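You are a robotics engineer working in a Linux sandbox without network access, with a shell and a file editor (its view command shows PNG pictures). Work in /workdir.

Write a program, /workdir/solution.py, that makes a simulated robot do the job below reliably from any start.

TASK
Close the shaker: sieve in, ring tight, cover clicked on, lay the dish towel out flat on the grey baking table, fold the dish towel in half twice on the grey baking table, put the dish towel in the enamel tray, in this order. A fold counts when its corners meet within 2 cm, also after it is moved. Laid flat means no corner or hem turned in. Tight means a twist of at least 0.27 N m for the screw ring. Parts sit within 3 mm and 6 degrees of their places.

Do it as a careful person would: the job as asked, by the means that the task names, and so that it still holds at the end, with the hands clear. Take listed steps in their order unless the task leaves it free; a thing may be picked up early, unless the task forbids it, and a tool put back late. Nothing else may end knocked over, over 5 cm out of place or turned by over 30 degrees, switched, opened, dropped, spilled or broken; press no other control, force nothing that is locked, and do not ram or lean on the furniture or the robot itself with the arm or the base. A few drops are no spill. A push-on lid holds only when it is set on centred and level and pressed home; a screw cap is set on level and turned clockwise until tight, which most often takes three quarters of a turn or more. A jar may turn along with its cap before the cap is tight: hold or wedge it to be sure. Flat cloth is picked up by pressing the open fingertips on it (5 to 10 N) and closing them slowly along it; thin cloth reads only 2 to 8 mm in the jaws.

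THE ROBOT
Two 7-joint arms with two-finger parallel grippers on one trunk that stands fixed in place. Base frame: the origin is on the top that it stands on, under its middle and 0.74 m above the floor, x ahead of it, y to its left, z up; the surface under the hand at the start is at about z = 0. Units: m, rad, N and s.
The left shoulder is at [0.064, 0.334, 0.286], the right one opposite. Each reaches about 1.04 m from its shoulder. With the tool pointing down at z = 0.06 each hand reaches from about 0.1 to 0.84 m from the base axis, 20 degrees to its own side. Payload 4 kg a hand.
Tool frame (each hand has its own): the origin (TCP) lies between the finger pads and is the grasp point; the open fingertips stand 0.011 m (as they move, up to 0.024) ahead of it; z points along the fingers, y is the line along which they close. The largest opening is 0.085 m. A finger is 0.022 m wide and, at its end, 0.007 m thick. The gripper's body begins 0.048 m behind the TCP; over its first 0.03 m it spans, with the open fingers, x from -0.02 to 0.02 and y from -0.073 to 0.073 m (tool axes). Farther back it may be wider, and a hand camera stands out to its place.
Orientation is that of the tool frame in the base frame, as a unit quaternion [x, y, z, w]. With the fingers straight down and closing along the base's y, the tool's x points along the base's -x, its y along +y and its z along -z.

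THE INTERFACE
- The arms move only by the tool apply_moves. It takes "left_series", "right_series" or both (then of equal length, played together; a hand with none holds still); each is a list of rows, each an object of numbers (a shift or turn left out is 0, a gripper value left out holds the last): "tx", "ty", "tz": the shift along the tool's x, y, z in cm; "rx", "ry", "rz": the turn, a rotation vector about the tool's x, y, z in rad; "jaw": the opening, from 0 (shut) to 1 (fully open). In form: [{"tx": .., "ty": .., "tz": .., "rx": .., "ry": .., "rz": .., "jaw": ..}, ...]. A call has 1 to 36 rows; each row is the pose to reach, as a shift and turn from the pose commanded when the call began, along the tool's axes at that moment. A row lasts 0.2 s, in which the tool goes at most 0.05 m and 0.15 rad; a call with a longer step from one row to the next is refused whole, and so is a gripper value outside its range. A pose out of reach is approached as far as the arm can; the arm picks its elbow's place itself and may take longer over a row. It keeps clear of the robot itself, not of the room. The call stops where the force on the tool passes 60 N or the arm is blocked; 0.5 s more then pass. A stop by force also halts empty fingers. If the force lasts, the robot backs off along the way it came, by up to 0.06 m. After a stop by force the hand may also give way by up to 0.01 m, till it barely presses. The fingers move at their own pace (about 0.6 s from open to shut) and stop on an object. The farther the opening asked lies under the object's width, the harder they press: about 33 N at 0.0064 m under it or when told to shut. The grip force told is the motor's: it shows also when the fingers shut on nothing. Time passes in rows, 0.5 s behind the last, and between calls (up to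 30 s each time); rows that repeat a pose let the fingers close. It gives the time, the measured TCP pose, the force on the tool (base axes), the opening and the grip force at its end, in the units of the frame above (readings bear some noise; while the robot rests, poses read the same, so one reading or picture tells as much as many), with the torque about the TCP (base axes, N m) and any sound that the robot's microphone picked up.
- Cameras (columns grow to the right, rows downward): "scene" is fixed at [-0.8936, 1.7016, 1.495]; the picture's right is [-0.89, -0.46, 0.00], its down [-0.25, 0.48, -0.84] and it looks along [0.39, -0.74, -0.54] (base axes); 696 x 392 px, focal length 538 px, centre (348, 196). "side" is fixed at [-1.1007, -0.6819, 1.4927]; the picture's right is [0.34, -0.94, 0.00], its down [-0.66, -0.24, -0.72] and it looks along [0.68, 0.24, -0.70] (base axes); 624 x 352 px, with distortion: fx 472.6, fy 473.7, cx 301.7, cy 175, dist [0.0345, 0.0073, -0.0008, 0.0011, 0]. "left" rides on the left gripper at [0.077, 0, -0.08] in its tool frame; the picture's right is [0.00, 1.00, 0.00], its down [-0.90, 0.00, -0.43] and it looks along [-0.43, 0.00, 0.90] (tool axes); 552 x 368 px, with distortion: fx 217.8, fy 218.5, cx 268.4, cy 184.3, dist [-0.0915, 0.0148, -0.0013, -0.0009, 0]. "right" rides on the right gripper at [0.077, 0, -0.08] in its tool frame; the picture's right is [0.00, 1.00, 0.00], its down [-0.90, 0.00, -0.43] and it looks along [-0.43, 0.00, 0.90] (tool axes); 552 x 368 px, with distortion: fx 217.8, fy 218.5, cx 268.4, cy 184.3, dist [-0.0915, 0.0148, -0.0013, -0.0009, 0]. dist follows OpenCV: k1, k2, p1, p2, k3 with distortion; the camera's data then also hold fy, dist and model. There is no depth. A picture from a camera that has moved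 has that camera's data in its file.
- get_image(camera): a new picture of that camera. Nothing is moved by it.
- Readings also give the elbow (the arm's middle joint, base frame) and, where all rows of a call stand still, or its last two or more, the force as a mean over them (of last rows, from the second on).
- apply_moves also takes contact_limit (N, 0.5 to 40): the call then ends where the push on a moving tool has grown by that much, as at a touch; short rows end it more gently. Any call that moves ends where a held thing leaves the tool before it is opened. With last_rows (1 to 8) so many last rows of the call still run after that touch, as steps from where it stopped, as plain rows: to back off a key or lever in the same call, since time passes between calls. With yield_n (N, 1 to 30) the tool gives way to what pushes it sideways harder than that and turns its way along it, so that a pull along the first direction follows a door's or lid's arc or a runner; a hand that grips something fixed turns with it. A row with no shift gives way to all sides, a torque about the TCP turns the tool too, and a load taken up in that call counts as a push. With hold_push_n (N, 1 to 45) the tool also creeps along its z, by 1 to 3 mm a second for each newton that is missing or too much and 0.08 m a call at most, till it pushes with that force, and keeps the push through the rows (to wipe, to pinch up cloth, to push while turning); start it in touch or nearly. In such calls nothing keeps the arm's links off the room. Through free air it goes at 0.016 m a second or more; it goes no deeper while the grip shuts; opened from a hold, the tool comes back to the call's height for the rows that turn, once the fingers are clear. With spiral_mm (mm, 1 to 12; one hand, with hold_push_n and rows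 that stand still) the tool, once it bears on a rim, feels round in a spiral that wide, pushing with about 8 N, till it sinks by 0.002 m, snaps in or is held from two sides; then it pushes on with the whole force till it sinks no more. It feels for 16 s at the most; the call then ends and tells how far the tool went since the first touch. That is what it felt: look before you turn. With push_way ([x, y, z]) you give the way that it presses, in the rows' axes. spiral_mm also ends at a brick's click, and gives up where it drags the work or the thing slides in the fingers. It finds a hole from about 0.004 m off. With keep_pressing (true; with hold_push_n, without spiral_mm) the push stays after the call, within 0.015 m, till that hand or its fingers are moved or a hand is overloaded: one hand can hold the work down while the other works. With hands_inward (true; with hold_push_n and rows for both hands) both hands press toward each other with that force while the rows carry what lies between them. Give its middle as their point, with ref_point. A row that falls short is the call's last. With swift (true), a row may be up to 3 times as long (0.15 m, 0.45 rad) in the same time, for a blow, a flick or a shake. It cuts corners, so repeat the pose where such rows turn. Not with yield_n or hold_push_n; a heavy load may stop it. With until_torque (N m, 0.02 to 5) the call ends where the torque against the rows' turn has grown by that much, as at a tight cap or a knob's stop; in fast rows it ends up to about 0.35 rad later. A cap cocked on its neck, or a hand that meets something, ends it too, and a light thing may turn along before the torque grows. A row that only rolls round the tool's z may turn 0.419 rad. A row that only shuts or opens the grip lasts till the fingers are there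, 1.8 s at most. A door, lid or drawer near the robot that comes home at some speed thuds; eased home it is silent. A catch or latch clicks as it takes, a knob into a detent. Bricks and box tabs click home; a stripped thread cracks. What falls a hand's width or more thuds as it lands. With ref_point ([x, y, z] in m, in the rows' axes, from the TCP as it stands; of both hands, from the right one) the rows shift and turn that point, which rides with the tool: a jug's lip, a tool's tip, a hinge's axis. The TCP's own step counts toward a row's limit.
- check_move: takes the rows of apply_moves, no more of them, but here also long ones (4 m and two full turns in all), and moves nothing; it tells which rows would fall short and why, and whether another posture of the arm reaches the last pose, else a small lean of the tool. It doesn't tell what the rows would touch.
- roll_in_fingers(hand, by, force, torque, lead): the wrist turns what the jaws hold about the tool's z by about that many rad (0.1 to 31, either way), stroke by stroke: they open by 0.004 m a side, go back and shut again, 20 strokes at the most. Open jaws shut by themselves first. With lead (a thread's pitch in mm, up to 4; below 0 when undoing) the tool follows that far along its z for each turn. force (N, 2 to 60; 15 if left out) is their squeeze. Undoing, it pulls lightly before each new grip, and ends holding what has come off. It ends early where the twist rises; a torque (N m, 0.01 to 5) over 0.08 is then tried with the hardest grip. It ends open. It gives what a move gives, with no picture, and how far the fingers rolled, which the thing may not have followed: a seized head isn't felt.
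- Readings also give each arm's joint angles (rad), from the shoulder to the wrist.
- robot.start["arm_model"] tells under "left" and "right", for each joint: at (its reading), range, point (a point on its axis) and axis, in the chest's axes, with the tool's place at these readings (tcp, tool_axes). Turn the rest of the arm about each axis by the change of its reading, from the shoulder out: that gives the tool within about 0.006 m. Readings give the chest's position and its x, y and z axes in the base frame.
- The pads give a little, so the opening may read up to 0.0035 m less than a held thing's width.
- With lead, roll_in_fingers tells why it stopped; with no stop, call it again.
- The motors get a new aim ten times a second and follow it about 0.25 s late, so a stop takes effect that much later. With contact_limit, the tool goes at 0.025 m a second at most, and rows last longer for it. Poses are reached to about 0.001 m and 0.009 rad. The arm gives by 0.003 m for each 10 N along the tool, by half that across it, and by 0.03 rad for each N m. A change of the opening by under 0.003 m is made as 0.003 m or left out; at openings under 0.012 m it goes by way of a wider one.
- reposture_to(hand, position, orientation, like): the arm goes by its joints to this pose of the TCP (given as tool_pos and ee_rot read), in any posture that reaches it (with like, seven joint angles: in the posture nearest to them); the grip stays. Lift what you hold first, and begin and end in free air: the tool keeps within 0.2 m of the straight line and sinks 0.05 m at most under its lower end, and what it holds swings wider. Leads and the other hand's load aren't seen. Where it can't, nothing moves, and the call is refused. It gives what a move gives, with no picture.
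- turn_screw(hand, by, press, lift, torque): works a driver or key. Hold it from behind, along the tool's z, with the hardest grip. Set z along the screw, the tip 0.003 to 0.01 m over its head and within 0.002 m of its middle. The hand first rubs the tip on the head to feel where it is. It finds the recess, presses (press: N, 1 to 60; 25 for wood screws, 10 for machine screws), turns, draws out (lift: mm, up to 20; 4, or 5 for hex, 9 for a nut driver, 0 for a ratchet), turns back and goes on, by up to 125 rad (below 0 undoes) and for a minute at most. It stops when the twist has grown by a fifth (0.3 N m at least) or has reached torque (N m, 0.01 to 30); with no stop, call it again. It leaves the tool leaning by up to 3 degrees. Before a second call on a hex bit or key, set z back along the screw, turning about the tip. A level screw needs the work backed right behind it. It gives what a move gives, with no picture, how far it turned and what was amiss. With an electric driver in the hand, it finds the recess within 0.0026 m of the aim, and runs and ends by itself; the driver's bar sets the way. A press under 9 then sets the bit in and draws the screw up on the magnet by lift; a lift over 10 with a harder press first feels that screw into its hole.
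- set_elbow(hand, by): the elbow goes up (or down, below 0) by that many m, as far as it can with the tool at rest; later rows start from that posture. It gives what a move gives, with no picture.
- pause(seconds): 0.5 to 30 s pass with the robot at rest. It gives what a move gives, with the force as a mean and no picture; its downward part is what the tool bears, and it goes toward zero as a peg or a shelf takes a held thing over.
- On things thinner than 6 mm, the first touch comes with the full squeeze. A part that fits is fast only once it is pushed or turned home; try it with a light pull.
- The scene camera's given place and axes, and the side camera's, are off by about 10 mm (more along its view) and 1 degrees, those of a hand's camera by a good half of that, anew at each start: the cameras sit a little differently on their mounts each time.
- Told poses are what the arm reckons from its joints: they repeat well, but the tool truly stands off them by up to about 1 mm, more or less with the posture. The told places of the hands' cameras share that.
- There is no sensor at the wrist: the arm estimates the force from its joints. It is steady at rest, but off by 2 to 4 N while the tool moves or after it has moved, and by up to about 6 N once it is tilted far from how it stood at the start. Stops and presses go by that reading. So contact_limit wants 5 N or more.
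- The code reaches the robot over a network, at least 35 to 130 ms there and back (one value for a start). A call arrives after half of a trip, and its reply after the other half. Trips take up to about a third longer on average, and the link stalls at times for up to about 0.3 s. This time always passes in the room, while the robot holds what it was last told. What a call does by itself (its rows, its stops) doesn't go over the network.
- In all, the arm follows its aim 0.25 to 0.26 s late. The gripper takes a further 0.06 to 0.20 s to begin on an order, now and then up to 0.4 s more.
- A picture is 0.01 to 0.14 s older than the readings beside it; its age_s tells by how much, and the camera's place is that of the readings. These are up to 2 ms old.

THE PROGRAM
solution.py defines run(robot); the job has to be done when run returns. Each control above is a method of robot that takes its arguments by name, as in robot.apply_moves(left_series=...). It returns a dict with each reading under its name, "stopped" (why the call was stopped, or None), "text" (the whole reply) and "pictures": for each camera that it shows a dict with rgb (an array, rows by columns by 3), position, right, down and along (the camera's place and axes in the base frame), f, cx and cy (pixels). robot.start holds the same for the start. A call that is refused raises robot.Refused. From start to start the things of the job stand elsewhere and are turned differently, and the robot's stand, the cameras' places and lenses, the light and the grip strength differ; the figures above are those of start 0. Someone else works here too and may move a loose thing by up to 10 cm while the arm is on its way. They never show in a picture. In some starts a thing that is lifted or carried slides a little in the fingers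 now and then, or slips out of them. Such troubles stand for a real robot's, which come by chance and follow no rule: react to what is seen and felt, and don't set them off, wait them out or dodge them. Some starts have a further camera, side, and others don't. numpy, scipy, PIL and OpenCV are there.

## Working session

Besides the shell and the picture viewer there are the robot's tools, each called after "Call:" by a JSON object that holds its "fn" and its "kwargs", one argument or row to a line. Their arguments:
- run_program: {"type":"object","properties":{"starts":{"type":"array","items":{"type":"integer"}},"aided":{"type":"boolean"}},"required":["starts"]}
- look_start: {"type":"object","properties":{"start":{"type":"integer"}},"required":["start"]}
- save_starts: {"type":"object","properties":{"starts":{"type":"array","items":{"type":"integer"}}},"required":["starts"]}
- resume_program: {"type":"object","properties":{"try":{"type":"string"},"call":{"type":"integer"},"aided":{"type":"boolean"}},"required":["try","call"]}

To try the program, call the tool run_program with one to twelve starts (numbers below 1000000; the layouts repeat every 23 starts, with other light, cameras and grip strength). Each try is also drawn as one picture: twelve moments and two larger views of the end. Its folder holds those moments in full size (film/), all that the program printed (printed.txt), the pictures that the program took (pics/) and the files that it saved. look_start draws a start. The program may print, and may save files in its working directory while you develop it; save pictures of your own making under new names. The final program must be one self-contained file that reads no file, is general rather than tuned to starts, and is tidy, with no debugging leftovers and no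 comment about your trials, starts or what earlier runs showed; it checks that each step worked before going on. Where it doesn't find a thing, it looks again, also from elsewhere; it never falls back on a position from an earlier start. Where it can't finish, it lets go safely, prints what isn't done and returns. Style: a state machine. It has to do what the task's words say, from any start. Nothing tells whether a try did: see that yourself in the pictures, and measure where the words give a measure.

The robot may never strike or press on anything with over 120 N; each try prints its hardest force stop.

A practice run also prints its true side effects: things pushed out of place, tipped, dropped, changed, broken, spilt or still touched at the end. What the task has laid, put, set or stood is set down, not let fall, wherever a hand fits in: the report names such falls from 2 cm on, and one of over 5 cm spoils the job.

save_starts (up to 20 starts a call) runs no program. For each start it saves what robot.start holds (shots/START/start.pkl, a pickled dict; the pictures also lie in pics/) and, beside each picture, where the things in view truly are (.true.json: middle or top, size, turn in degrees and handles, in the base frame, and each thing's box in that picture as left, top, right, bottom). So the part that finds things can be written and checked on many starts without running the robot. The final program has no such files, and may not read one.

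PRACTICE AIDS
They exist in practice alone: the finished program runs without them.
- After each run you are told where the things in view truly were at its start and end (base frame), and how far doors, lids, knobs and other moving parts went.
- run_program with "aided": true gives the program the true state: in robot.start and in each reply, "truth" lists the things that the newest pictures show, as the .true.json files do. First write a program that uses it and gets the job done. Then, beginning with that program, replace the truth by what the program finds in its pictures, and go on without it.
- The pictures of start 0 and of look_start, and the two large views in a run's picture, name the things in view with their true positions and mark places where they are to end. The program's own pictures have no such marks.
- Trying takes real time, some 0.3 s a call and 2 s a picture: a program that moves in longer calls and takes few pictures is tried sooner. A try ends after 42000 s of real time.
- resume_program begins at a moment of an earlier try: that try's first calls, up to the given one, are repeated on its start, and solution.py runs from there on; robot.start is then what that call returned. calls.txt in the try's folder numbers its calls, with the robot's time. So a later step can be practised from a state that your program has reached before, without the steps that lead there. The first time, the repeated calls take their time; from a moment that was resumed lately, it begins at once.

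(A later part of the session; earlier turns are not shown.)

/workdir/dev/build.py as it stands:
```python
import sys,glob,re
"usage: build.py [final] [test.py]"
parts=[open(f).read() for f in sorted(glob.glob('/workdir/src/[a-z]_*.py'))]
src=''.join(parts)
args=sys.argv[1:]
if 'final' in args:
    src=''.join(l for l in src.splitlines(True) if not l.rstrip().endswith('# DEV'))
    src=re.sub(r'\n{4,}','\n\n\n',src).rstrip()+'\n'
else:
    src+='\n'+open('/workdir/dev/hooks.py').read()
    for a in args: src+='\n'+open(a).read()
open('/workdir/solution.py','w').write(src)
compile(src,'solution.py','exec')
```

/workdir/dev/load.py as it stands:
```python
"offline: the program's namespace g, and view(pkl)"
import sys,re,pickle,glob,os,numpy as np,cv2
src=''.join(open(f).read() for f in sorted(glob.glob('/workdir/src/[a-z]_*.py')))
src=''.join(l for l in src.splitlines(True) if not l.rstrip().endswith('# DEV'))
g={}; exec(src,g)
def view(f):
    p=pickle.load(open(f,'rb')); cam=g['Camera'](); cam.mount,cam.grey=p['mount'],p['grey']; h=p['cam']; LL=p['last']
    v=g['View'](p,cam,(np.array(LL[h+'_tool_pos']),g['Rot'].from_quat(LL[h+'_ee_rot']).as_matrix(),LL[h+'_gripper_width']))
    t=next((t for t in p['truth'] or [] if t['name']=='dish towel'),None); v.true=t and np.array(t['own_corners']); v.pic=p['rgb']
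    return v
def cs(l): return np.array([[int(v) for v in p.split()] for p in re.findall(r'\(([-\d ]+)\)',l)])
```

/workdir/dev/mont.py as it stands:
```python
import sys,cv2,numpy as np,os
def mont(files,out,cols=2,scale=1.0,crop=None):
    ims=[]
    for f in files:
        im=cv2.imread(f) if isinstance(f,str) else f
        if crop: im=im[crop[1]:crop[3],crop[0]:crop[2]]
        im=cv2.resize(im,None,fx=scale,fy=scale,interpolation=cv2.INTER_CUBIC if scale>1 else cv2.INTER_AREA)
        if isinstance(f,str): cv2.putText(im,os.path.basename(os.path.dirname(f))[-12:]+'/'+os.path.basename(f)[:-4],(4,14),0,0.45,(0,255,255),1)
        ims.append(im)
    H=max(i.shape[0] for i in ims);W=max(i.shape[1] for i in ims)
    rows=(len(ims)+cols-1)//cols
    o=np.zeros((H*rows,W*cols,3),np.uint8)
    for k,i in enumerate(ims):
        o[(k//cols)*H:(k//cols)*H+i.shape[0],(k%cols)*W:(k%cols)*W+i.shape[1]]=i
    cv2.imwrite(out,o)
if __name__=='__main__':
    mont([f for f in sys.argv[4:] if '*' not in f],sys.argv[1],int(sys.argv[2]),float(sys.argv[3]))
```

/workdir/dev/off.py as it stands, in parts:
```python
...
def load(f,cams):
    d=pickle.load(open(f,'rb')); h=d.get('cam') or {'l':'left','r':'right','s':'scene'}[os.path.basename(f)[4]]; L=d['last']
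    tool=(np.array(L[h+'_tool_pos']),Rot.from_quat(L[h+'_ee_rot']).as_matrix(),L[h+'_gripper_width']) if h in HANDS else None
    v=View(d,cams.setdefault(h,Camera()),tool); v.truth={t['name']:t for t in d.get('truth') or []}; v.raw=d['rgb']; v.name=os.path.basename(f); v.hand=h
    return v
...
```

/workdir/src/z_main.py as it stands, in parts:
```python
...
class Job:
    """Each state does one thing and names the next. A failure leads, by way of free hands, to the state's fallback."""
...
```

```bash
cd /workdir; cat dev/t.py; cat dev/match.py; cp dev/t.py dev/t143.py; cat > dev/t0.py <<'EOF'
def run(robot):
    job = Job(robot)
    job.until = 3
    job.run()
EOF
python3 dev/build.py dev/t0.py
```

```text
def run(robot):
    job=setup(robot); job.until=560; job.folding.lax=1
    def again():
        job.inspect_tray(); say('STATE done'); return 'take out'
    job.states['inspect tray']=job.states['inspect tray']._replace(action=again)
    job.run('turn to towel')
import sys; sys.path.insert(0,'/workdir/dev')
from load import *
from mont import mont
globals().update({k:v for k,v in g.items() if not k.startswith('__')})
def cases(runs,survey=False):
    for d in runs:
        pics=[];pale=None;state=None;seen=set()
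        for l in open(d+'/log.txt'):
            m=re.search(r' pic (p\d+[lr])',l)
            if m: pics.append(d+'/'+m.group(1)+'.pkl')
            if l.startswith('STATE'):
                state=' '.join(l.split()[1:3])
                if state.startswith('crease'):
                    o=Outline(Plan([view(p) for p in pics[-2:]],vec(0.48,0,0),(0.25,0.38))); pale=o.pale_hems(o.corners((0.012,0.07)))
            if survey and l.startswith('RECT') and state=='inspect half' and pale is not None:
                c=np.c_[np.array(eval(l.split('RECT ')[1].split(' sides')[0]))/1000,np.zeros(4)]
                v=view(pics[-2]); key=tuple(np.round(v.true.ravel(),3))
                if key in seen or norm(c[0]-c[2])>0.45: continue
                seen.add(key)
                for far in (0,1):
                    i=np.argmax(c@(2*far-1,1,0)); yield d,'half%d'%far,v,c[i],inward_ways(c,i)[::-1],pale^np.array([not far,True])
            if l.startswith('STAGGER') and pale is not None:
                parts=re.findall(r'\[\[.*?\]\]|\[[^\[\]]*\]',l)
                yield d,state.split()[1],view(pics[-1]),np.array(eval(parts[1]))/1000,np.array(eval(parts[2])),np.array([int(x) for x in l.split()[-2:]],bool) if 'pale' in l else pale
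ims=[]
for d,kind,v,corner,ways,pale in cases(sorted(sum([glob.glob('/workdir/runs/%s_*'%n) for n in sys.argv[1:]],[])),'140' in sys.argv):
    tips,match=stack_corners(v,corner+Z*0.004,ways,pale,[]); top=at_height(tips[0],0.008)
    s=np.arange(-0.025,0.09,0.001); px=v.project(top+s[:,None,None]*ways[0]+s[:,None]*ways[1])
    near=v.true[norm(v.true-corner)<0.1]; rel=(near-top)
    print(os.path.basename(d),kind,pale*1,'match %.2f gap %d'%(match,1000*norm(tips[:,None]-tips).max()),'true2d %d 3d %d'%(1000*norm((near[:,None]-near)[...,:2]).max(),1000*norm(near[:,None]-near).max()),[(*np.round(ways@r*1000).astype(int).tolist(),int(p[2]*1000)) for r,p in zip(rel,near)])
    im=cv2.resize(sample(v.pic[:,:,::-1].copy(),px),None,fx=2,fy=2)
    cv2.line(im,(50,50),(50,230),(0,255,0)); cv2.line(im,(50,50),(230,50),(0,255,0))
    for r in rel: q=(ways@r*2000+50).astype(int); cv2.circle(im,(int(q[1]),int(q[0])),3,(255,0,0),-1)
    for r in tips[1:]: q=(ways[:,:2]@(r-top[:2])*2000+50).astype(int); cv2.circle(im,(int(q[1]),int(q[0])),5,(0,255,255),1)
    cv2.putText(im,d[-3:]+kind+' %.2f'%match,(2,222),0,0.5,(0,255,255),1); ims.append(im)
mont(ims,'/tmp/a.png',7,1.0)
```

Call:
{"fn": "run_program", "kwargs": {
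  "starts": [200],
  "aided": true
}}

```text
start 200: the program ran to its end; ended at 34 s after 24 calls; force stops 0; side effects: none; picture: runs/144_start200/film.png
truly, at the start (base frame, m): sieve top middle [0.13, 0.218, 0.022], turned 110.0 degrees; screw ring middle [0.012, 0.205, 0.019], turned -106.0 degrees; dust cover middle [0.262, 0.214, 0.016], turned 15.0 degrees; dish towel middle [0.158, -0.199, 0.024], its own corners [[0.228, -0.318, 0.001], [0.122, -0.197, 0.001], [0.014, -0.17, 0.001], [0.248, -0.248, 0.044]], 18% lying open; grey baking table top [0.33, -0.23, 0.0], turned 90.0 degrees; towel tray top [0.158, -0.66, 0.004], turned -68.0 degrees; shaker can middle [0.195, 0.125, 0.055], turned -90.0 degrees
truly, at the end (base frame, m): sieve top middle [0.13, 0.218, 0.022], turned 110.0 degrees; screw ring middle [0.012, 0.205, 0.019], turned -106.0 degrees; dust cover middle [0.262, 0.214, 0.016], turned 15.0 degrees; dish towel middle [0.158, -0.199, 0.024], its own corners [[0.228, -0.318, 0.001], [0.122, -0.197, 0.001], [0.014, -0.17, 0.001], [0.248, -0.248, 0.044]], 18% lying open; grey baking table top [0.33, -0.23, 0.0], turned 90.0 degrees; towel tray top [0.158, -0.66, 0.004], turned -68.0 degrees; shaker can middle [0.195, 0.125, 0.055], turned -90.0 degrees; small drying board middle [0.135, 0.16, 0.006], turned -90.0 degrees
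```

```bash
cd /workdir; ls -d runs/13[5-9]_* runs/14[0-2]_* | sed 's/_start.*//' | uniq -c | tr '\n' ' '; echo; for r in 136 137 138 139 141 142; do timeout 200 python3 dev/match.py $r 2>/dev/null | cut -c1-150; done | grep -E "quarter|tray"
```

```text
      1 runs/135       1 runs/136       1 runs/137       1 runs/138       1 runs/139      12 runs/140      12 runs/141       1 runs/142 
138_start211 quarter [0 0] match 0.33 gap 21 true2d 13 3d 25 [(-5, -3, 22), (-18, 5, 1), (-10, 3, 3), (-12, -1, 1)]
139_start211 quarter [0 0] match 0.87 gap 13 true2d 22 3d 25 [(7, -8, 3), (7, -8, 1), (4, 2, 19), (-15, -2, 12)]
139_start211 tray [0 0] match 0.93 gap 29 true2d 26 3d 27 [(5, -8, 7), (6, -10, 5), (0, 3, 17), (-18, 0, 11)]
141_start203 quarter [1 0] match 0.77 gap 10 true2d 10 3d 18 [(-2, 1, 14), (3, 4, 21), (-3, 9, 4), (-1, 11, 5)]
```

```bash
cd /workdir; for s in 202 205 209 210; do echo == $s; grep -E "^(STATE|CORNER|BEND|WIPE|FAILED|GAPS survey)" runs/143_start$s/log.txt | awk '/STATE smooth/{f=1} f{print}' | grep -v "STATE inspect" | cut -c1-135 | head -42; done
```

```text
== 202
STATE smooth call 198 t 380.6
WIPE right
CORNER left [665, 189] reach [3, 0] lack 2.0 height 3 true ('c2', 'd', 0, 'z', 6)
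CORNER right [676, -296] reach [7, -3] lack 9.0 height 13 true ('c3', 'd', 5, 'z', 17)
BEND {'right': 0.0017}
CORNER right [676, -296] reach [13, -2] lack 17.2 height 19 true ('c3', 'd', 6, 'z', 24)
CORNER left [327, 169] reach [-4, -8] lack 5.3 height 5 true ('c1', 'd', 7, 'z', 7)
CORNER right [344, -317] reach [1, 1] lack 5.5 height 1 true ('c0', 'd', -4, 'z', 1)
GAPS survey (349 -327 1) (329 161 7) (662 191 6) (675 -289 24) 01:488 32:480 03:329 12:334 02:605 13:567 0.99
STATE spread call 227 t 417.5
GAPS survey (652 -285 9) (648 190 13) (315 212 1) (334 -263 1) 01:475 32:475 03:318 12:333 02:600 13:551 0.98
STATE smooth call 246 t 454.6
CORNER left [662, 202] reach [-10, -18] lack 21.2 height 11 true ('c1', 'd', 18, 'z', 13)
CORNER right [649, -280] reach [7, 4] lack 4.0 height 5 true ('c0', 'd', -6, 'z', 9)
BEND {'left': 0.0021}
CORNER left [662, 202] reach [-12, -25] lack 26.0 height 16 true ('c1', 'd', 25, 'z', 20)
WIPE left
CORNER left [662, 202] reach [10, 5] lack 4.5 height 7 true ('c1', 'd', -3, 'z', 8)
CORNER left [320, 210] reach [2, 3] lack 1.0 height -1 true ('c2', 'd', -4, 'z', 1)
CORNER right [317, -280] reach [-16, -16] lack 16.8 height -1 true ('c3', 'd', 26, 'z', 1)
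BEND {'right': 0.0}
CORNER right [317, -280] reach [-20, -19] lack 16.0 height -1 true ('c3', 'd', 30, 'z', 1)
GAPS survey (656 -282 8) (664 204 8) (322 218 1) (336 -256 1) 01:486 32:474 03:321 12:342 02:601 13:565 1.0
STATE spread call 287 t 504.8
GAPS survey (301 -282 1) (315 198 11) (651 205 6) (618 -272 19) 01:480 32:478 03:317 12:336 02:599 13:559 1.0
STATE smooth call 306 t 538.9
CORNER left [656, 204] reach [0, -2] lack 1.0 height 3 true ('c2', 'd', 3, 'z', 6)
CORNER right [634, -288] reach [-3, -13] lack 17.8 height 12 true ('c3', 'd', 23, 'z', 19)
BEND {'right': 0.0017}
CORNER right [634, -288] reach [-4, -10] lack 14.8 height 8 true ('c3', 'd', 16, 'z', 15)
BEND {'right': 0.0017}
CORNER right [634, -288] reach [4, -5] lack 10.8 height 11 true ('c3', 'd', 6, 'z', 15)
WIPE right
CORNER right [634, -288] reach [8, 1] lack 5.3 height 9 true ('c3', 'd', 0, 'z', 13)
CORNER left [319, 202] reach [6, 0] lack 10.5 height 7 true ('c1', 'd', 1, 'z', 11)
CORNER right [301, -277] reach [2, 2] lack 6.5 height 0 true ('c0', 'd', -5, 'z', 1)
BEND {'left': 0.0017}
CORNER left [319, 202] reach [-3, -2] lack 8.3 height -1 true ('c1', 'd', 1, 'z', 1)
== 205
STATE smooth call 180 t 319.6
CORNER left [645, 199] reach [1, 1] lack 7.8 height 1 true ('c0', 'd', -1, 'z', 1)
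CORNER right [663, -287] reach [-16, -18] lack 23.5 height 3 true ('c1', 'd', 19, 'z', 6)
BEND {'right': 0.0023}
CORNER right [663, -287] reach [-8, -14] lack 26.8 height 8 true ('c1', 'd', 18, 'z', 2)
WIPE right
CORNER right [663, -287] reach [16, 10] lack 15.2 height 8 true ('c1', 'd', -1, 'z', 1)
BEND {'right': 0.002}
CORNER right [663, -287] reach [18, 12] lack 19.2 height 8 true ('c1', 'd', -11, 'z', 1)
CORNER left [304, 186] reach [-22, -22] lack 1.3 height 0 true ('c3', 'd', 24, 'z', 1)
CORNER right [328, -292] reach [4, 2] lack 5.0 height 3 true ('c2', 'd', -1, 'z', 4)
WIPE left
CORNER left [304, 186] reach [-17, -17] lack 1.5 height 0 true ('c3', 'd', 20, 'z', 1)
GAPS survey (655 184 1) (683 -283 1) (359 -323 4) (316 169 1) 01:467 32:493 03:339 12:326 02:587 13:582 0.98
STATE spread call 231 t 382.1
GAPS survey (305 191 11) (331 -276 19) (650 -286 8) (636 192 11) 01:467 32:478 03:331 12:319 02:588 13:558 0.99
STATE smooth call 251 t 417.9
CORNER left [649, 200] reach [-3, -6] lack 12.5 height 4 true ('c3', 'd', 15, 'z', 11)
CORNER right [652, -287] reach [3, -1] lack 4.5 height 5 true ('c2', 'd', 2, 'z', 8)
BEND {'left': 0.0013}
CORNER left [649, 200] reach [5, 3] lack 3.5 height 4 true ('c3', 'd', 1, 'z', 5)
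CORNER left [304, 189] reach [10, 4] lack 5.5 height 8 true ('c0', 'd', -1, 'z', 11)
CORNER right [319, -296] reach [-6, -17] lack 24.7 height 12 true ('c1', 'd', 23, 'z', 19)
BEND {'right': 0.0023}
CORNER right [319, -296] reach [6, -8] lack 28.5 height 14 true ('c1', 'd', 10, 'z', 17)
WIPE right
CORNER right [319, -296] reach [4, -1] lack 14.0 height 5 true ('c1', 'd', 2, 'z', 7)
BEND {'right': 0.0013}
CORNER right [319, -296] reach [15, 9] lack 11.5 height 7 true ('c1', 'd', -7, 'z', 8)
GAPS survey (298 178 12) (308 -296 8) (637 -304 6) (639 188 3) 01:474 32:492 03:341 12:329 02:589 13:586 0.99
STATE spread call 302 t 477.3
GAPS survey (649 201 1) (639 -273 1) (312 -284 5) (318 194 13) 01:474 32:478 03:331 12:327 02:590 13:566 0.98
STATE smooth call 320 t 506.0
CORNER left [651, 201] reach [-1, -2] lack 7.8 height 2 true ('c0', 'd', 2, 'z', 1)
CORNER right [647, -289] reach [-15, -16] lack 22.3 height 1 true ('c1', 'd', 17, 'z', 1)
BEND {'right': 0.002}
CORNER right [647, -289] reach [-3, -2] lack 10.8 height -1 true ('c1', 'd', 4, 'z', 1)
BEND {'right': 0.002}
CORNER right [647, -289] reach [12, 13] lack 12.0 height -1 true ('c1', 'd', -13, 'z', 1)
CORNER left [306, 197] reach [-21, -25] lack 11.7 height 6 true ('c3', 'd', 33, 'z', 13)
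CORNER right [315, -289] reach [2, 1] lack 4.3 height 1 true ('c2', 'd', -1, 'z', 2)
BEND {'left': 0.0013}
== 209
STATE smooth call 168 t 330.4
CORNER left [660, 210] reach [-10, -16] lack 19.5 height 8 true ('c1', 'd', 29, 'z', 15)
CORNER right [644, -275] reach [4, 0] lack 6.0 height 5 true ('c0', 'd', -3, 'z', 6)
BEND {'left': 0.0016}
CORNER left [660, 210] reach [-4, -7] lack 4.5 height 3 true ('c1', 'd', 6, 'z', 7)
CORNER left [323, 213] reach [2, 3] lack 3.0 height -1 true ('c2', 'd', -6, 'z', 1)
CORNER right [309, -271] reach [-12, -13] lack 16.2 height 1 true ('c3', 'd', 26, 'z', 1)
BEND {'right': 0.002}
CORNER right [309, -271] reach [2, -8] lack 28.8 height 9 true ('c3', 'd', 18, 'z', 1)
WIPE right
CORNER right [309, -271] reach [10, 2] lack 27.0 height 8 true ('c3', 'd', 15, 'z', 1)
GAPS survey (635 -291 2) (645 190 7) (310 202 1) (321 -262 1) 01:481 32:464 03:315 12:335 02:590 13:556 0.98
STATE spread call 210 t 380.2
GAPS survey (300 -275 8) (315 198 11) (639 216 1) (613 -252 9) 01:473 32:468 03:313 12:324 02:596 13:539 1.0
STATE smooth call 229 t 411.4
CORNER left [639, 215] reach [-2, -1] lack 2.5 height -1 true ('c2', 'd', -1, 'z', 1)
CORNER right [639, -277] reach [-17, -23] lack 24.5 height 7 true ('c3', 'd', 36, 'z', 9)
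BEND {'right': 0.0016}
CORNER right [639, -277] reach [-12, -16] lack 16.3 height 4 true ('c3', 'd', 19, 'z', 11)
BEND {'right': 0.0012}
CORNER right [639, -277] reach [-1, -6] lack 4.5 height 6 true ('c3', 'd', 5, 'z', 8)
CORNER left [303, 215] reach [-16, -24] lack 30.0 height 9 true ('c1', 'd', 20, 'z', 11)
CORNER right [299, -270] reach [7, 1] lack 4.5 height 6 true ('c0', 'd', -3, 'z', 8)
BEND {'left': 0.002}
CORNER left [303, 215] reach [-17, -28] lack 33.8 height 11 true ('c1', 'd', 24, 'z', 11)
WIPE left
CORNER left [303, 215] reach [13, 4] lack 15.5 height 11 true ('c1', 'd', 0, 'z', 1)
BEND {'left': 0.0024}
CORNER left [303, 215] reach [14, 5] lack 22.8 height 11 true ('c1', 'd', -2, 'z', 1)
GAPS survey (291 -263 6) (298 212 1) (622 235 1) (629 -254 8) 01:475 32:489 03:338 12:324 02:597 13:571 0.99
STATE spread call 288 t 485.7
FAILED spread the left fingers did not get the right layers (0.0 mm)
GAPS survey (307 -270 6) (311 208 1) (636 222 1) (643 -262 1) 01:478 32:484 03:336 12:325 02:591 13:575 0.99
STATE smooth call 303 t 506.0
CORNER left [637, 222] reach [-3, -3] lack 3.7 height -1 true ('c2', 'd', 0, 'z', 1)
CORNER right [646, -269] reach [-6, -8] lack 9.5 height 3 true ('c3', 'd', 7, 'z', 1)
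CORNER left [305, 222] reach [-9, -16] lack 20.8 height 7 true ('c1', 'd', 14, 'z', 1)
CORNER right [304, -266] reach [3, 0] lack 4.7 height 4 true ('c0', 'd', -1, 'z', 6)
BEND {'left': 0.0024}
CORNER left [305, 222] reach [-11, -16] lack 26.7 height 6 true ('c1', 'd', 24, 'z', 1)
WIPE left
CORNER left [305, 222] reach [30, 20] lack 23.5 height 10 true ('c1', 'd', -18, 'z', 1)
== 210
STATE smooth call 153 t 286.9
CORNER left [667, 187] reach [10, 9] lack 1.0 height 1 true ('c2', 'd', -9, 'z', 1)
CORNER right [652, -282] reach [-8, -16] lack 23.2 height 11 true ('c3', 'd', 16, 'z', 13)
BEND {'right': 0.0018}
CORNER right [652, -282] reach [-11, -20] lack 24.8 height 11 true ('c3', 'd', 23, 'z', 18)
WIPE right
CORNER right [652, -282] reach [6, 1] lack 4.8 height 7 true ('c3', 'd', 0, 'z', 8)
CORNER left [353, 210] reach [-8, -18] lack 24.8 height 12 true ('c1', 'd', 25, 'z', 23)
CORNER right [313, -279] reach [2, -8] lack 10.0 height 10 true ('c0', 'd', 8, 'z', 14)
BEND {'left': 0.0018, 'right': 0.0018}
CORNER left [353, 210] reach [-12, -24] lack 24.8 height 13 true ('c1', 'd', 28, 'z', 23)
CORNER right [313, -279] reach [6, -6] lack 11.5 height 13 true ('c0', 'd', 7, 'z', 17)
WIPE left
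WIPE right
CORNER left [353, 210] reach [16, 4] lack 8.2 height 15 true ('c1', 'd', -3, 'z', 18)
CORNER right [313, -279] reach [7, 2] lack 6.8 height 6 true ('c0', 'd', -2, 'z', 10)
BEND {'left': 0.001}
CORNER left [353, 210] reach [16, 5] lack 7.0 height 14 true ('c1', 'd', -3, 'z', 16)
GAPS survey (308 -276 11) (347 209 16) (679 182 2) (645 -283 8) 01:486 32:466 03:337 12:333 02:589 13:575 0.96
STATE draw nearer call 221 t 360.6
GAPS survey (281 -276 12) (316 210 17) (652 197 3) (618 -288 8) 01:487 32:486 03:337 12:336 02:601 13:582 0.99
STATE draw nearer call 228 t 370.4
GAPS survey (261 -275 11) (297 212 16) (633 197 3) (599 -286 8) 01:488 32:484 03:338 12:336 02:601 13:582 0.99
STATE spread call 235 t 380.1
FAILED spread the left fingers did not get the right layers (0.0 mm)
GAPS survey (278 -277 13) (313 206 17) (646 187 2) (607 -289 10) 01:484 32:477 03:329 12:333 02:592 13:575 0.99
STATE smooth call 250 t 399.9
CORNER left [657, 190] reach [-10, -10] lack 4.5 height 1 true ('c2', 'd', 10, 'z', 2)
CORNER right [610, -300] reach [-3, -11] lack 18.0 height 8 true ('c3', 'd', 10, 'z', 10)
BEND {'right': 0.0021}
CORNER right [610, -300] reach [-4, -11] lack 18.5 height 8 true ('c3', 'd', 10, 'z', 9)
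WIPE right
CORNER right [610, -300] reach [7, 1] lack 5.3 height 7 true ('c3', 'd', -1, 'z', 8)
CORNER left [314, 207] reach [13, 1] lack 7.5 height 14 true ('c1', 'd', 0, 'z', 17)
CORNER right [275, -279] reach [7, -3] lack 8.5 height 9 true ('c0', 'd', 4, 'z', 13)
BEND {'left': 0.0018}
CORNER left [314, 207] reach [11, -1] lack 9.8 height 14 true ('c1', 'd', 3, 'z', 18)
WIPE left
CORNER left [314, 207] reach [12, 0] lack 9.5 height 14 true ('c1', 'd', 1, 'z', 18)
GAPS survey (278 -277 13) (314 205 18) (646 187 2) (614 -297 8) 01:483 32:485 03:336 12:332 02:592 13:584 1.0
STATE draw nearer call 300 t 453.8
GAPS survey (261 -277 13) (297 206 18) (631 188 2) (597 -296 8) 01:484 32:485 03:336 12:334 02:594 13:584 1.0
```

```bash
cd /workdir; cat src/d_shaker.py
```

```text
# ---------------------------------------------------------------- closing the shaker

def upright(axis):
    """The turn that takes the vertical to this axis."""
    return turned(unit(np.cross(Z, axis)) * math.acos(min(1.0, axis[2])))


def grip_place(part, base, axis, axes):
    """Where the TCP stands when the lowest corners of the pads are at the part's grip height."""
    width, height = part.grip
    lean = axes[:, 0] @ axis
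    crossing = -np.clip(0.014 * lean, -0.007, 0.007)
    return base + axis * (height + (0.011 - abs(crossing)) * abs(lean)) - axes @ [crossing, 0, tip_ahead(width)]


class Shaker:
    """The right hand fetches the parts; the left one holds the can while they are screwed and pressed on."""

    CARRY = 0.175               # height of the TCP above everything on the board
    PLAY = 0.022                # how much wider than a part the jaws come down
    TWIST = 0.45                # N m, with a margin over what counts as tight
    LEFT_REST = vec(0.45, 0.40, 0.25), down(0.25 * PI, 0.5)

    def __init__(self, arms, eyes):
        self.arms, self.eyes = arms, eyes
        self.board, self.can = None, None
        self.loose = {}                     # poses of the parts that lie about
        self.stack = {CAN: 0}               # the can and the parts on it, with the heights of their undersides
        self.carried = None                 # the part in the right hand and its pose in the tool's frame
        self.turned = 0                     # how far the ring has been screwed on
        self.tried = []                     # the parts, places and hand axes of grips that came to nothing
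        self.way_out = None                 # how the left hand gets away from the can that it holds

    # -- seeing

    def find_board(self):
        for spot in ((0.27, 0.0), (0.45, -0.3), (0.3, -0.6), (0.5, 0.1)):
            self.arms.reposture('right', vec(*spot, 0.23), down(heading(spot - SHOULDER['right'][:2]) + 1.15 * PI, LOOK_DOWN))
            view = self.eyes.look('right')
            board = Board.rough(view)
            if board:
                return board, view
        raise Failed('the board with the shaker was not found')

    def prepare(self):
        """Find the board and calibrate both cameras on it, then find the parts."""
        self.arms.reposture('left', *self.LEFT_REST)
        left = [self.eyes.look('left')]
        self.board, first = self.find_board()
        views = [first] + self.views_round(((0.12, -0.02, 0.18), 1.85, 0.55), ((0, -0.1, 0.19), 1.5, LOOK_DOWN),
                                           ((-0.01, -0.04, 0.2), 1.1, 0.3))
        self.board = calibrate(views)
        self.arms.travel('right', self.board.centre + vec(0.03, -0.1, 0.2), down(1.4 * PI, LOOK_DOWN))
        for offset, yaw, pitch in (((0.2, 0.02, 0.17), 0.1, 0.6), ((0.22, -0.03, 0.12), 0, 1.2)):
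            left.append(self.eyes.look_from('left', self.board.centre + offset, down(yaw * PI, pitch)))
        calibrate(left, self.board)
        self.arms.travel('left', *self.LEFT_REST)
        self.find_parts(views + [self.eyes.look('right')])

    def views_round(self, *stations):
        load = self.carried and self.carried[0].solid(*self.carried[1])
        return [self.eyes.look_from('right', self.board.centre + offset, down(yaw * PI, pitch), load)
                for offset, yaw, pitch in stations]

    def survey(self, turn=0):
        """Look over the board and its surroundings anew."""
        self.rise()
        stations = [((0.13, -0.03, 0.2), 1.5, LOOK_DOWN), ((0, -0.04, 0.2), 1.3, LOOK_DOWN), ((0.06, -0.12, 0.2), 1.5, LOOK_DOWN)]
        wider = [((0.2, 0.08, 0.22), 1.5, 0.3), ((0.2, -0.17, 0.22), 1.5, LOOK_DOWN)]
        self.find_parts(self.views_round(*(wider if turn else []), *stations), 0.21 + 0.09 * turn)

    def find_parts(self, views, reach=0.21):
        """Find the can, by what is or might be on top of it, and then the loose parts."""
        places = grid(self.board.centre, reach, 0.003)
        self.can, self.loose = None, {}
        feet, axes = CAN.resting(self.board, places)
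        tops = [*self.stack.items(), *[(p, p.lands) for p in PARTS if p not in self.stack][:1]]
        score, pose = max((search(top, views, feet + Z * height, axes, lambda _: (0.003, 0.003)) for top, height in tops),
                          key=lambda fit: fit[0])
        if score < 0.25:
            return
        self.can = CAN.resting(self.board, pose[0])[0]
        for part in (RING, COVER, SIEVE):
            if part not in self.stack and not (self.carried and part is self.carried[0]):
                others = self.others(part).items()
                free = np.all([norm((places - base)[:, :2]) > part.radius + other.radius - 0.006 for other, (base, _) in others], axis=0)
                score, pose = search(part, views, *part.resting(self.board, places[free]), lambda base: part.slack(self.board, base),
                                     [other.solid(*pose) for other, pose in others])
                if score > 0.25:
                    self.loose[part] = pose

    def others(self, part):
        return {CAN: (self.can, Z), **{p: pose for p, pose in self.loose.items() if p is not part}}

    def locate(self, part):
        """Make sure that the can's place is known; tells whether this part's is."""
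        for turn in range(2):
            if self.can is None or not (part is CAN or part in self.loose):
                self.survey(turn)
        if self.can is None:
            raise Failed('the can was not found')
        return part in self.loose

    def sight(self, part, base, axis, view, solids=(), reach=0.012):
        """Where a part is that should be near this pose, as one picture shows it; None if it is not there."""
        bases = grid(base, reach, 0.001) + Z * base[2]
        scores = part.evidence(bases, np.tile(axis, (len(bases), 1)), [view], solids)
        slack = (0.002, 0.003 if axis[2] > 0.998 else 0.01)
        base, axis, share = part.fit(bases[scores.argmax()], axis, [view], solids, (2.5, 1.5, 1.5), slack)
        say('sight', part.name, base, 'score %.2f share %.2f' % (scores.max(), share), 'true', (thing(self.arms, part) or {}).get('centre'))  # DEV
        return (base, axis) if scores.max() > 0.25 and share > 0.55 and scores.max() * share > 0.22 else None

    def sight_can(self, view, solids=()):
        """Update the can's place from a picture of its top; tells whether it is still there."""
        top, height = list(self.stack.items())[-1]
        pose = self.sight(top, self.can + Z * height, Z, view, solids)
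        self.can = pose and at_height(pose[0], self.can[2])
        return pose is not None

    def sight_held(self):
        """Update where the carried part, which may have slid, is in the fingers; gives the view and the part's hull."""
        part, (offset, axis) = self.carried
        view, place, frame = self.eyes.look('right'), self.arms.place('right'), self.arms.axes('right')
        base, seen, share = max((part.fit(place + frame @ offset - Z * slid, frame @ axis, [view], (), (6, 3, 2, 1.5), (0.008, 0.02))
                                 for slid in (0, 0.008)), key=lambda fit: fit[2])
        say('held', part.name, frame.T @ (base - place), 'was', offset, frame.T @ seen, share)  # DEV
        if share > 0.6:
            self.carried = part, (frame.T @ (base - place), axis)
        return view, part.solid(base, seen)

    def look_down_on_can(self):
        axes = down(1.25 * PI, LOOK_DOWN)
        self.rise()
        return self.eyes.look_from('right', self.can + Z * 0.165 - unit(axes[:, 0] * [1, 1, 0]) * 0.04, axes)

    def see_can(self):
        """Look straight down on the can, and search for it if it has been moved."""
        for _ in range(3):
            self.locate(CAN)
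            if self.sight_can(self.look_down_on_can()):
                return
        raise Failed('the can cannot be made out')

    # -- planning

    def room(self, position, axes, width, part=None):
        """Least distance of a hand from the can, the loose parts other than `part`, the board and the table."""
        centres, radii = hand_spheres(position, axes, width)
        gaps = [centres[:, 2] + 0.008, np.hypot(np.maximum(self.board.beyond(centres)[0], 0),
                                                np.maximum(centres[:, 2] - BOARD_TOP, 0)) + 0.008]
        for other, (base, axis) in self.others(part).items():
            if other is not part:
                top = base[2] + (0.11 if other is CAN else other.height + other.radius * norm(axis[:2]))
                gaps.append(np.hypot(np.maximum(norm((centres - base)[:, :2]) - other.radius, 0),
                                     np.maximum(centres[:, 2] - top, 0)))
        return (np.min(gaps, axis=0) - radii).min()

    def plan_grip(self, part, base, axis, usual=False):
        """A way to the part: high point, hover point, grip point and the hand's axes. None if there is none."""
        plans, width = [], part.grip[0] + self.PLAY
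        for yaw in np.arange(0.75, 2.3, 1 / 12) * PI:
            for pitch in (LOOK_DOWN,) if usual else (LOOK_DOWN, 0.2, 0.65, 0, 0.9):
                axes = upright(axis) @ down(yaw, pitch)
                goal = grip_place(part, base, axis, axes)
                hover = goal + axis * 0.045
                tried = sum(np.trace(axes.T @ old) > 2.85 for kind, _, old in self.tried if kind is part)
                for back in (0, 0.12):
                    high = at_height(hover - axes[:, 2] * back, self.CARRY)
                    room = min(self.room(p, axes, width, part) for p in (goal, hover, 0.7 * hover + 0.3 * high, 0.3 * hover + 0.7 * high))
                    wrist = goal - axes[:, 2] * 0.3
                    crowding = max(0, 0.2 - norm((wrist - SHOULDER['left'])[:2]))
                    cost = (abs(yaw - 1.45 * PI) * 0.3 + (pitch != LOOK_DOWN) * 0.6 + abs(axes[2, 1]) * 3
                            + max(0, 0.008 - room) * 300 + crowding * 15 + tried + back * (1 if crowding == 0 else -1))
                    if room > 0.004:
                        plans.append((cost, high, hover, goal, axes))
        for _, high, hover, goal, axes in sorted(plans, key=lambda plan: plan[0])[:30]:
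            if self.arms.reaches('right', to(high, axes, width), to(hover), to(goal)):
                say('grip plan', part.name, 'cost %.2f' % _, 'z', axes[:, 2], 'x', axes[:, 0], 'room', self.room(goal, axes, width, part))  # DEV
                return high, hover, goal, axes
        return None

    # -- handling

    def rise(self):
        place = self.arms.place('right')
        if place[2] < self.CARRY - 0.01:
            self.arms.move('right', to(at_height(place, self.CARRY)))

    def to_hub(self):
        self.rise()
        self.unwind()
        self.arms.travel('right', self.board.centre + vec(0.05, -0.05, self.CARRY), down(1.4 * PI, LOOK_DOWN))

    def unwind(self):
        """Give the right arm a plain posture again if its wrist has gone round the far side of its straight pose."""
        for place in ((0.3, 0, 0.24), (0.42, -0.1, 0.3), (0.45, -0.35, 0.35)):
            if abs(self.arms.reading['right_joint angles'][4]) > 1.3:
                with contextlib.suppress(Failed):
                    self.arms.move('right', to(place))
                with contextlib.suppress(Failed):
                    self.arms.reposture('right', place, down(1.25 * PI, 0.2))

    def check_hold(self):
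        part = self.carried[0]
        if not part.grip[0] - 0.005 < self.arms.width('right') < 2 * part.radius + 0.003:
            self.carried = None
            raise Failed(f'the {part.name} is not in the jaws')

    def pick(self, part):
        """Take a part up from where it lies."""
        arms, (base, axis) = self.arms, self.loose[part]
        self.unwind()
        plan = self.plan_grip(part, base, axis)
        if plan is None:
            self.to_hub()
            plan = self.plan_grip(part, base, axis)
        if plan is None:
            del self.loose[part]
            raise Failed(f'no grip on the {part.name} is within reach')
        high, hover, goal, axes = plan
        del self.loose[part]
        confirmed = any(kind is part and norm(place - base) < 0.003 for kind, place, _ in self.tried)
        self.tried.append((part, base, axes))
        arms.move('right', to(high, axes, part.grip[0] + self.PLAY), to(hover))
        pose = self.sight(part, base, axis, self.eyes.look('right'), [CAN.solid(self.can, Z)], 0.006)
        if pose is None and not confirmed:
            arms.move('right', to(high))
            raise Failed(f'the {part.name} is not where it lay')
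        base, axis = pose or (base, axis)
        goal = grip_place(part, base, axis, axes)
        arms.move('right', to(goal + axis * 0.02))
        if arms.feel('right', goal - arms.place('right'), 9) and norm(arms.place('right') - goal) > 0.003:
            arms.move('right', to(hover), to(high))
            raise Failed(f'the fingers came down on the {part.name}')
        arms.go({'right': to(goal, width=part.grip[0] + 0.005)}, {'right': to(width=part.grip[0] - 0.006), 'rows': 2})
        frame = arms.axes('right')
        self.carried = part, (frame.T @ (base - arms.place('right')) * [1, 0, 1], unit(frame.T @ axis * [1, 0, 1]))
        self.check_hold()
        arms.move('right', to(hover), to(high))
        self.unwind()
        self.check_hold()
        self.tried.pop()

    def put_aside(self):
        """Set the carried part down flat on a free spot."""
        arms, (part, held) = self.arms, self.carried
        self.locate(CAN)
        spots = grid(self.board.centre, 0.2, 0.01)
        beyond = self.board.beyond(spots)[0]
        spots = spots[(beyond < -0.02) | (beyond > part.radius + 0.02)]
        free = np.min([norm((spots - base)[:, :2]) - other.radius * (2 if other is CAN else 1)
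                       for other, (base, _) in self.others(part).items()], axis=0)
        cramped = np.maximum(0.46 - norm((spots - SHOULDER['right'])[:, :2]), 0)
        cost = norm(spots - self.board.centre - X * 0.04) - 4 * np.minimum(free, 0.065) + 5 * cramped + (spots[:, 0] < 0.09)
        pitch = math.atan2(held[1][0], -held[1][2])
        self.rise()
        arms.move('right', to(self.board.centre + vec(0.05, -0.04, self.CARRY), down(1.45 * PI, pitch)))
        for spot in spots[np.argsort(cost)[:40:2]]:
            base = part.resting(self.board, spot)[0]
            for yaw in (1.5, 1.25, 1.75, 1.0):
                axes = down(yaw * PI, pitch)
                goal = base - axes @ held[0]
                way = to(at_height(goal, self.CARRY), axes), to(goal + Z * 0.016)
                if self.room(goal, axes, part.grip[0] + self.PLAY, part) > 0.006 and arms.reaches('right', *way):
                    arms.move('right', *way)
                    self.check_hold()
                    arms.feel('right', -Z * 0.022)
                    self.let_go()
                    self.loose[part] = base, Z
                    return
        raise Failed(f'there is no free spot for the {part.name}')

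    def let_go(self):
        self.arms.leave({'right': to(width=self.arms.width('right') + 0.014), 'rows': 3})
        self.carried = None
        self.arms.leave({'right': to(at_height(self.arms.place('right'), self.CARRY))})

    def fetch(self, part):
        """Take a part up in the usual grip, in which the camera looks down its axis."""
        for _ in range(3):
            level = self.loose[part][1][2] > 0.998
            self.pick(part)
            axis = self.carried[1][1]
            if level and abs(math.atan2(axis[0], -axis[2]) - LOOK_DOWN) < 0.05 and abs(self.arms.width('right') - part.grip[0]) < 0.003:
                return
            self.put_aside()
        raise Failed(f'the {part.name} could not be gripped squarely')

    def set_on(self):
        """Set the carried part on the can."""
        arms, part = self.arms, self.carried[0]

        def held():
            return arms.axes('right') @ self.carried[1][0]

        for yaw in (1.25, 1.5, 1.1, 1.35):
            self.locate(CAN)
            axes = down(yaw * PI, LOOK_DOWN)
            stand = self.can + Z * 0.115 - unit(axes[:, 0] * [1, 1, 0]) * 0.062 - axes @ self.carried[1][0]
            arms.move('right', to(at_height(arms.place('right'), self.CARRY)), to(at_height(stand, self.CARRY), axes), to(stand), to())
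            self.check_hold()
            view, load = self.sight_held()
            if not self.sight_can(view, [load]):
                continue
            goal = self.can + Z * part.lands - held()
            above = goal + Z * (0.025 if part is RING else 0.014)
            arms.move('right', to(at_height(goal, stand[2])), to(above))
            arms.settle('right', above, axes)
            touched = arms.feel('right', goal - arms.place('right') - Z * 0.009)
            if arms.place('right')[2] > goal[2] + 0.003:
                self.sight_held()
            short = (arms.place('right') + held() - self.can)[2] - part.lands
            say('set', part.name, touched, 'short', short, 'off', (arms.place('right') - goal)[:2], 'true', thing(arms, part), thing(arms, 'shaker can'))  # DEV
            if touched and short < 0.004:
                return self.let_go()
        raise Failed(f'the {part.name} does not go on')

    def mount(self, part):
        """Fetch a part, set it on the can and see that it sits there. If it lies nowhere else, it may be there already."""
        if part in self.stack:
            return self.see_can()
        if self.locate(part):
            self.fetch(part)
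            self.set_on()
        base, _, share = part.fit(self.can + Z * part.lands, Z, [self.look_down_on_can()], (), (4, 2, 1.5), (0.005, 0.003))
        say('sits', part.name, base - self.can - Z * part.lands, share, 'true', thing(self.arms, part), thing(self.arms, 'shaker can'))  # DEV
        if share < 0.7 or norm((base - self.can)[:2]) > 0.005:
            raise Failed(f'the {part.name} does not sit on the can')
        self.stack[part] = np.clip(base[2] - self.can[2], part.seat, part.lands)

    def hold_can(self):
        """The left hand takes the can low down from the side."""
        arms, ways = self.arms, []
        self.arms.move('right', to(at_height(arms.place('right'), self.CARRY + 0.02), down(1.1 * PI, 0.2)))
        arms.travel('left', self.can + vec(0.17, 0.03, 0.14), down(0.05 * PI, 1.1), OPEN)
        for angle in (0, -0.15, 0.2, -0.3, 0.4, 0.7, -0.5, 1.0):
            axes, out = down(angle, 1.4), turned(Z * angle)[:, 0]
            goal = at_height(self.can + out * 0.004, 0.046)
            way = [goal + out * 0.1 + Z * 0.05, goal + out * 0.065 + Z * 0.003, goal]
            room = min(self.room(p, axes, OPEN, CAN) for p in way + [(way[1] + goal) / 2])
            ways.append((max(0, 0.012 - room), len(ways), way, axes))
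        for lack, _, way, axes in sorted(ways):
            if lack < 0.009 and arms.reaches('left', *[to(p, axes) for p in way]):
                arms.move('left', *[to(p, axes) for p in way[:2]])
                if arms.feel('left', way[2] - arms.place('left'), 10) and norm(arms.place('left') - way[2]) > 0.01:
                    arms.move('left', to(way[1]), to(way[0]))
                    raise Failed('the left hand met something on its way to the can')
                arms.go({'left': to(way[2], width=0.062), 'rows': 2}, {'left': to(width=0.046), 'rows': 2})
                self.way_out = way[1::-1]
                if abs(arms.width('left') - 2 * CAN.radius) > 0.004:
                    raise Failed('the left hand missed the can')
                if not self.sight_can(self.eyes.look('right')):
                    raise Failed('the can is not in sight')
                return
        raise Failed('the left hand cannot reach the can')

    def release_can(self):
        if self.way_out:
            self.arms.leave({'left': to(width=OPEN), 'rows': 3})
            self.arms.move('left', *[to(p) for p in self.way_out])
            self.way_out = None
        self.arms.travel('left', *self.LEFT_REST)

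    # -- steps

    def put_sieve_in(self):
        self.mount(SIEVE)

    def screw_ring_on(self):
        arms = self.arms
        self.mount(RING)
        self.hold_can()
        goal = self.can + Z * (RING.seat + 0.006 + tip_ahead(RING.grip[0]))
        arms.move('right', to(goal + Z * 0.04, down(PI), 0.078), to(goal))
        arms.settle('right', goal, down(PI))
        for _ in range(2):
            text = arms.call('roll_in_fingers', hand='right', by=12, force=20, torque=self.TWIST, lead=3)['text']
            self.turned += number_after('fingers rolled:', text)
            self.stack[RING] = RING.seat
            say('true', thing(arms, RING), thing(arms, 'shaker can'))  # DEV
            if 'torque asked' in text:
                break
        arms.leave({'right': to(width=0.08)})
        arms.leave({'right': to(at_height(goal, self.CARRY))})
        self.eyes.look('left')  # DEV
        self.release_can()
        if 'torque asked' not in text or self.turned < 3:
            raise Failed('the ring did not come tight')
        arms.snapped = False

    def click_cover_on(self):
        arms = self.arms
        self.mount(COVER)
        self.hold_can()
        axes = down(1.1 * PI)
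        home = self.can + Z * (COVER.seat + COVER.height + tip_ahead(0.016))
        arms.move('right', to(home + Z * 0.04, axes, 0.016), to(home + Z * 0.014))
        arms.feel('right', -Z * 0.018)
        self.press_home()
        if (arms.place('right') - home)[2] < 0.003:
            self.stack[COVER] = COVER.seat
        arms.leave({'right': to(at_height(home, self.CARRY))})
        self.eyes.look('left')  # DEV
        say('pressed', arms.snapped, 'true', thing(arms, COVER), thing(arms, 'shaker can'))  # DEV
        self.release_can()
        if not arms.snapped:
            raise Failed('the cover did not click on')

    def press_home(self):
        """Press harder and harder, up to 55 N, and ease off again, till the cover snaps.

        It takes only when it is centred, so the hand gives way to the sideways force that builds up.
        """
        arms = self.arms
        for push in (20, 36, 36, 45, 45, 50, 55, 30, 15, 8):
            if arms.snapped:
                return
            tx, ty, _ = (arms.axes('right').T @ arms.force('right') * 0.04).clip(-0.4, 0.4).tolist()
            if push <= 45:
                arms.call('apply_moves', right_series=[{'tx': tx, 'ty': ty}] * 6, hold_push_n=push)
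            else:
                further = float(np.clip(0.03 * (push - arms.force('right')[2]), 0, 0.2))
                arms.call('apply_moves', right_series=[{'tx': tx, 'ty': ty, 'tz': further}] * 3)

    def recover(self):
        """After a failure: nothing in the hands, both clear of the can, and nothing taken for known."""
        if self.board is None:
            return
        if self.carried and self.arms.width('right') < self.carried[0].grip[0] - 0.005:
            self.carried = None
        self.arms.leave({'right': to(at_height(self.arms.place('right'), max(self.CARRY, self.arms.place('right')[2])))})
        self.release_can()
        self.unwind()
        self.can = None
        if self.carried:
            self.put_aside()
            self.can = None


def number_after(label, text):
    return float(text.split(label)[1].split()[0]) if label in text else 0.0
```

```bash
cd /workdir; python3 - <<'EOF'
import glob,pickle
last=None
for f in sorted(glob.glob('runs/143_start207/p*.pkl')):
    d=pickle.load(open(f,'rb'))
    if last is None: print(type(d), list(d.keys()) if isinstance(d,dict) else len(d))
    t=d.get('truth') if isinstance(d,dict) else None
    last=last or {}
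    if not t: last['x']=1; continue
    for o in t:
        n=o.get('name','')
        if 'can' in n or 'board' in n:
            p=tuple(round(x,3) for x in (o.get('middle') or o.get('top')))
            if last.get(n)!=p: print(f[-10:],n,p); last[n]=p
EOF
grep -n "def setup" -A16 dev/*.py | head -30
```

```text
<class 'dict'> ['position', 'right', 'down', 'along', 'f', 'cx', 'cy', 'fy', 'dist', 'model', 'age_s', 'rgb', 'last', 'truth', 'cam', 'mount', 'grey']
dev/hooks.py:38:def setup(robot):
dev/hooks.py-39-    job=Job(robot); arms,eyes,sh=job.arms,job.eyes,job.shaker; f='/workdir/dev/state_%d.pkl'%start_no()
dev/hooks.py-40-    if not os.path.exists(f):
dev/hooks.py-41-        sh.prepare()
dev/hooks.py-42-        pickle.dump(({h:(c.mount,c.grey) for h,c in eyes.cameras.items()},sh.can,[RING.solid(*sh.loose[RING])] if RING in sh.loose else []),open(f,'wb'))
dev/hooks.py-43-    cams,can,red=pickle.load(open(f,'rb'))
dev/hooks.py-44-    job.spreading,job.folding=[k(arms,eyes,Board(vec(0.135,0.16,0,0.122,0.1)),red) for k in (Spreading,Folding)]
dev/hooks.py-45-    for h in HANDS: eyes.cameras[h].mount,eyes.cameras[h].grey=cams[h]
dev/hooks.py-46-    arms.posts.append((vec(0.195,0.125,0.114),0.0305))
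dev/hooks.py-47-    return job
dev/hooks.py-48-def peek(eyes,hand='left'):
dev/hooks.py-49-    eyes.arms.call('get_image',camera=hand); return corners(eyes.arms)
dev/hooks.py-50-def mm(v): return np.round(np.array(v)*1000).astype(int).tolist()
dev/hooks.py-51-def restore(robot,run):
dev/hooks.py-52-    import glob
dev/hooks.py-53-    job=Job(robot); arms,eyes=job.arms,job.eyes
dev/hooks.py-54-    for h in HANDS:Traceback (most recent call last):
  File "<stdin>", line 12, in <module>
TypeError: 'NoneType' object is not iterable
```

```bash
cd /workdir; cat > dev/moved.py <<'EOF'
import glob,pickle,sys
for d in sorted(glob.glob('/workdir/runs/%s_*'%sys.argv[1])):
    last={}
    for f in sorted(glob.glob(d+'/p*.pkl'),key=lambda f:int(''.join(c for c in f.split('/')[-1] if c.isdigit()))):
        t=pickle.load(open(f,'rb')).get('truth') or []
        for o in t:
            n=o.get('name','')
            if ('can' in n or 'board' in n or 'tray' in n):
                q=o.get('middle') or o.get('top')
                if q is None: continue
                p=[round(x*1000) for x in q]
                if n in last and max(abs(a-b) for a,b in zip(last[n],p))>2: print(d[-3:],f.split('/')[-1],n,last[n],'->',p); last[n]=p
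                last.setdefault(n,p)
EOF
timeout 100 python3 dev/moved.py 143
```

```text
(no output)
```

```bash
cd /workdir; python3 - <<'EOF'
import glob,pickle
fs=sorted(glob.glob('runs/143_start207/p*.pkl'))
seen={}
for f in fs:
    d=pickle.load(open(f,'rb'))
    for o in d['truth'] or []:
        n=o.get('name')
        s=str({k:v for k,v in o.items() if k in('middle','top','centre','top middle','turn')})
        if ('can' in n or 'board' in n) and seen.get(n)!=s: print(f[-10:],n,s); seen[n]=s
print(d['truth'][0].keys())
EOF
```

```text
/p006r.pkl shaker can {'centre': [0.195, 0.125, 0.055]}
/p006r.pkl small drying board {'centre': [0.135, 0.16, 0.006]}
/p162l.pkl shaker can {'centre': [0.198, 0.119, 0.055]}
/p162l.pkl small drying board {'centre': [0.137, 0.154, 0.006]}
/p340r.pkl small goods board {'centre': [0.315, -0.6, -0.352]}
dict_keys(['name', 'centre', 'size', 'yaw', 'tilt', 'foot_top_z'])
```

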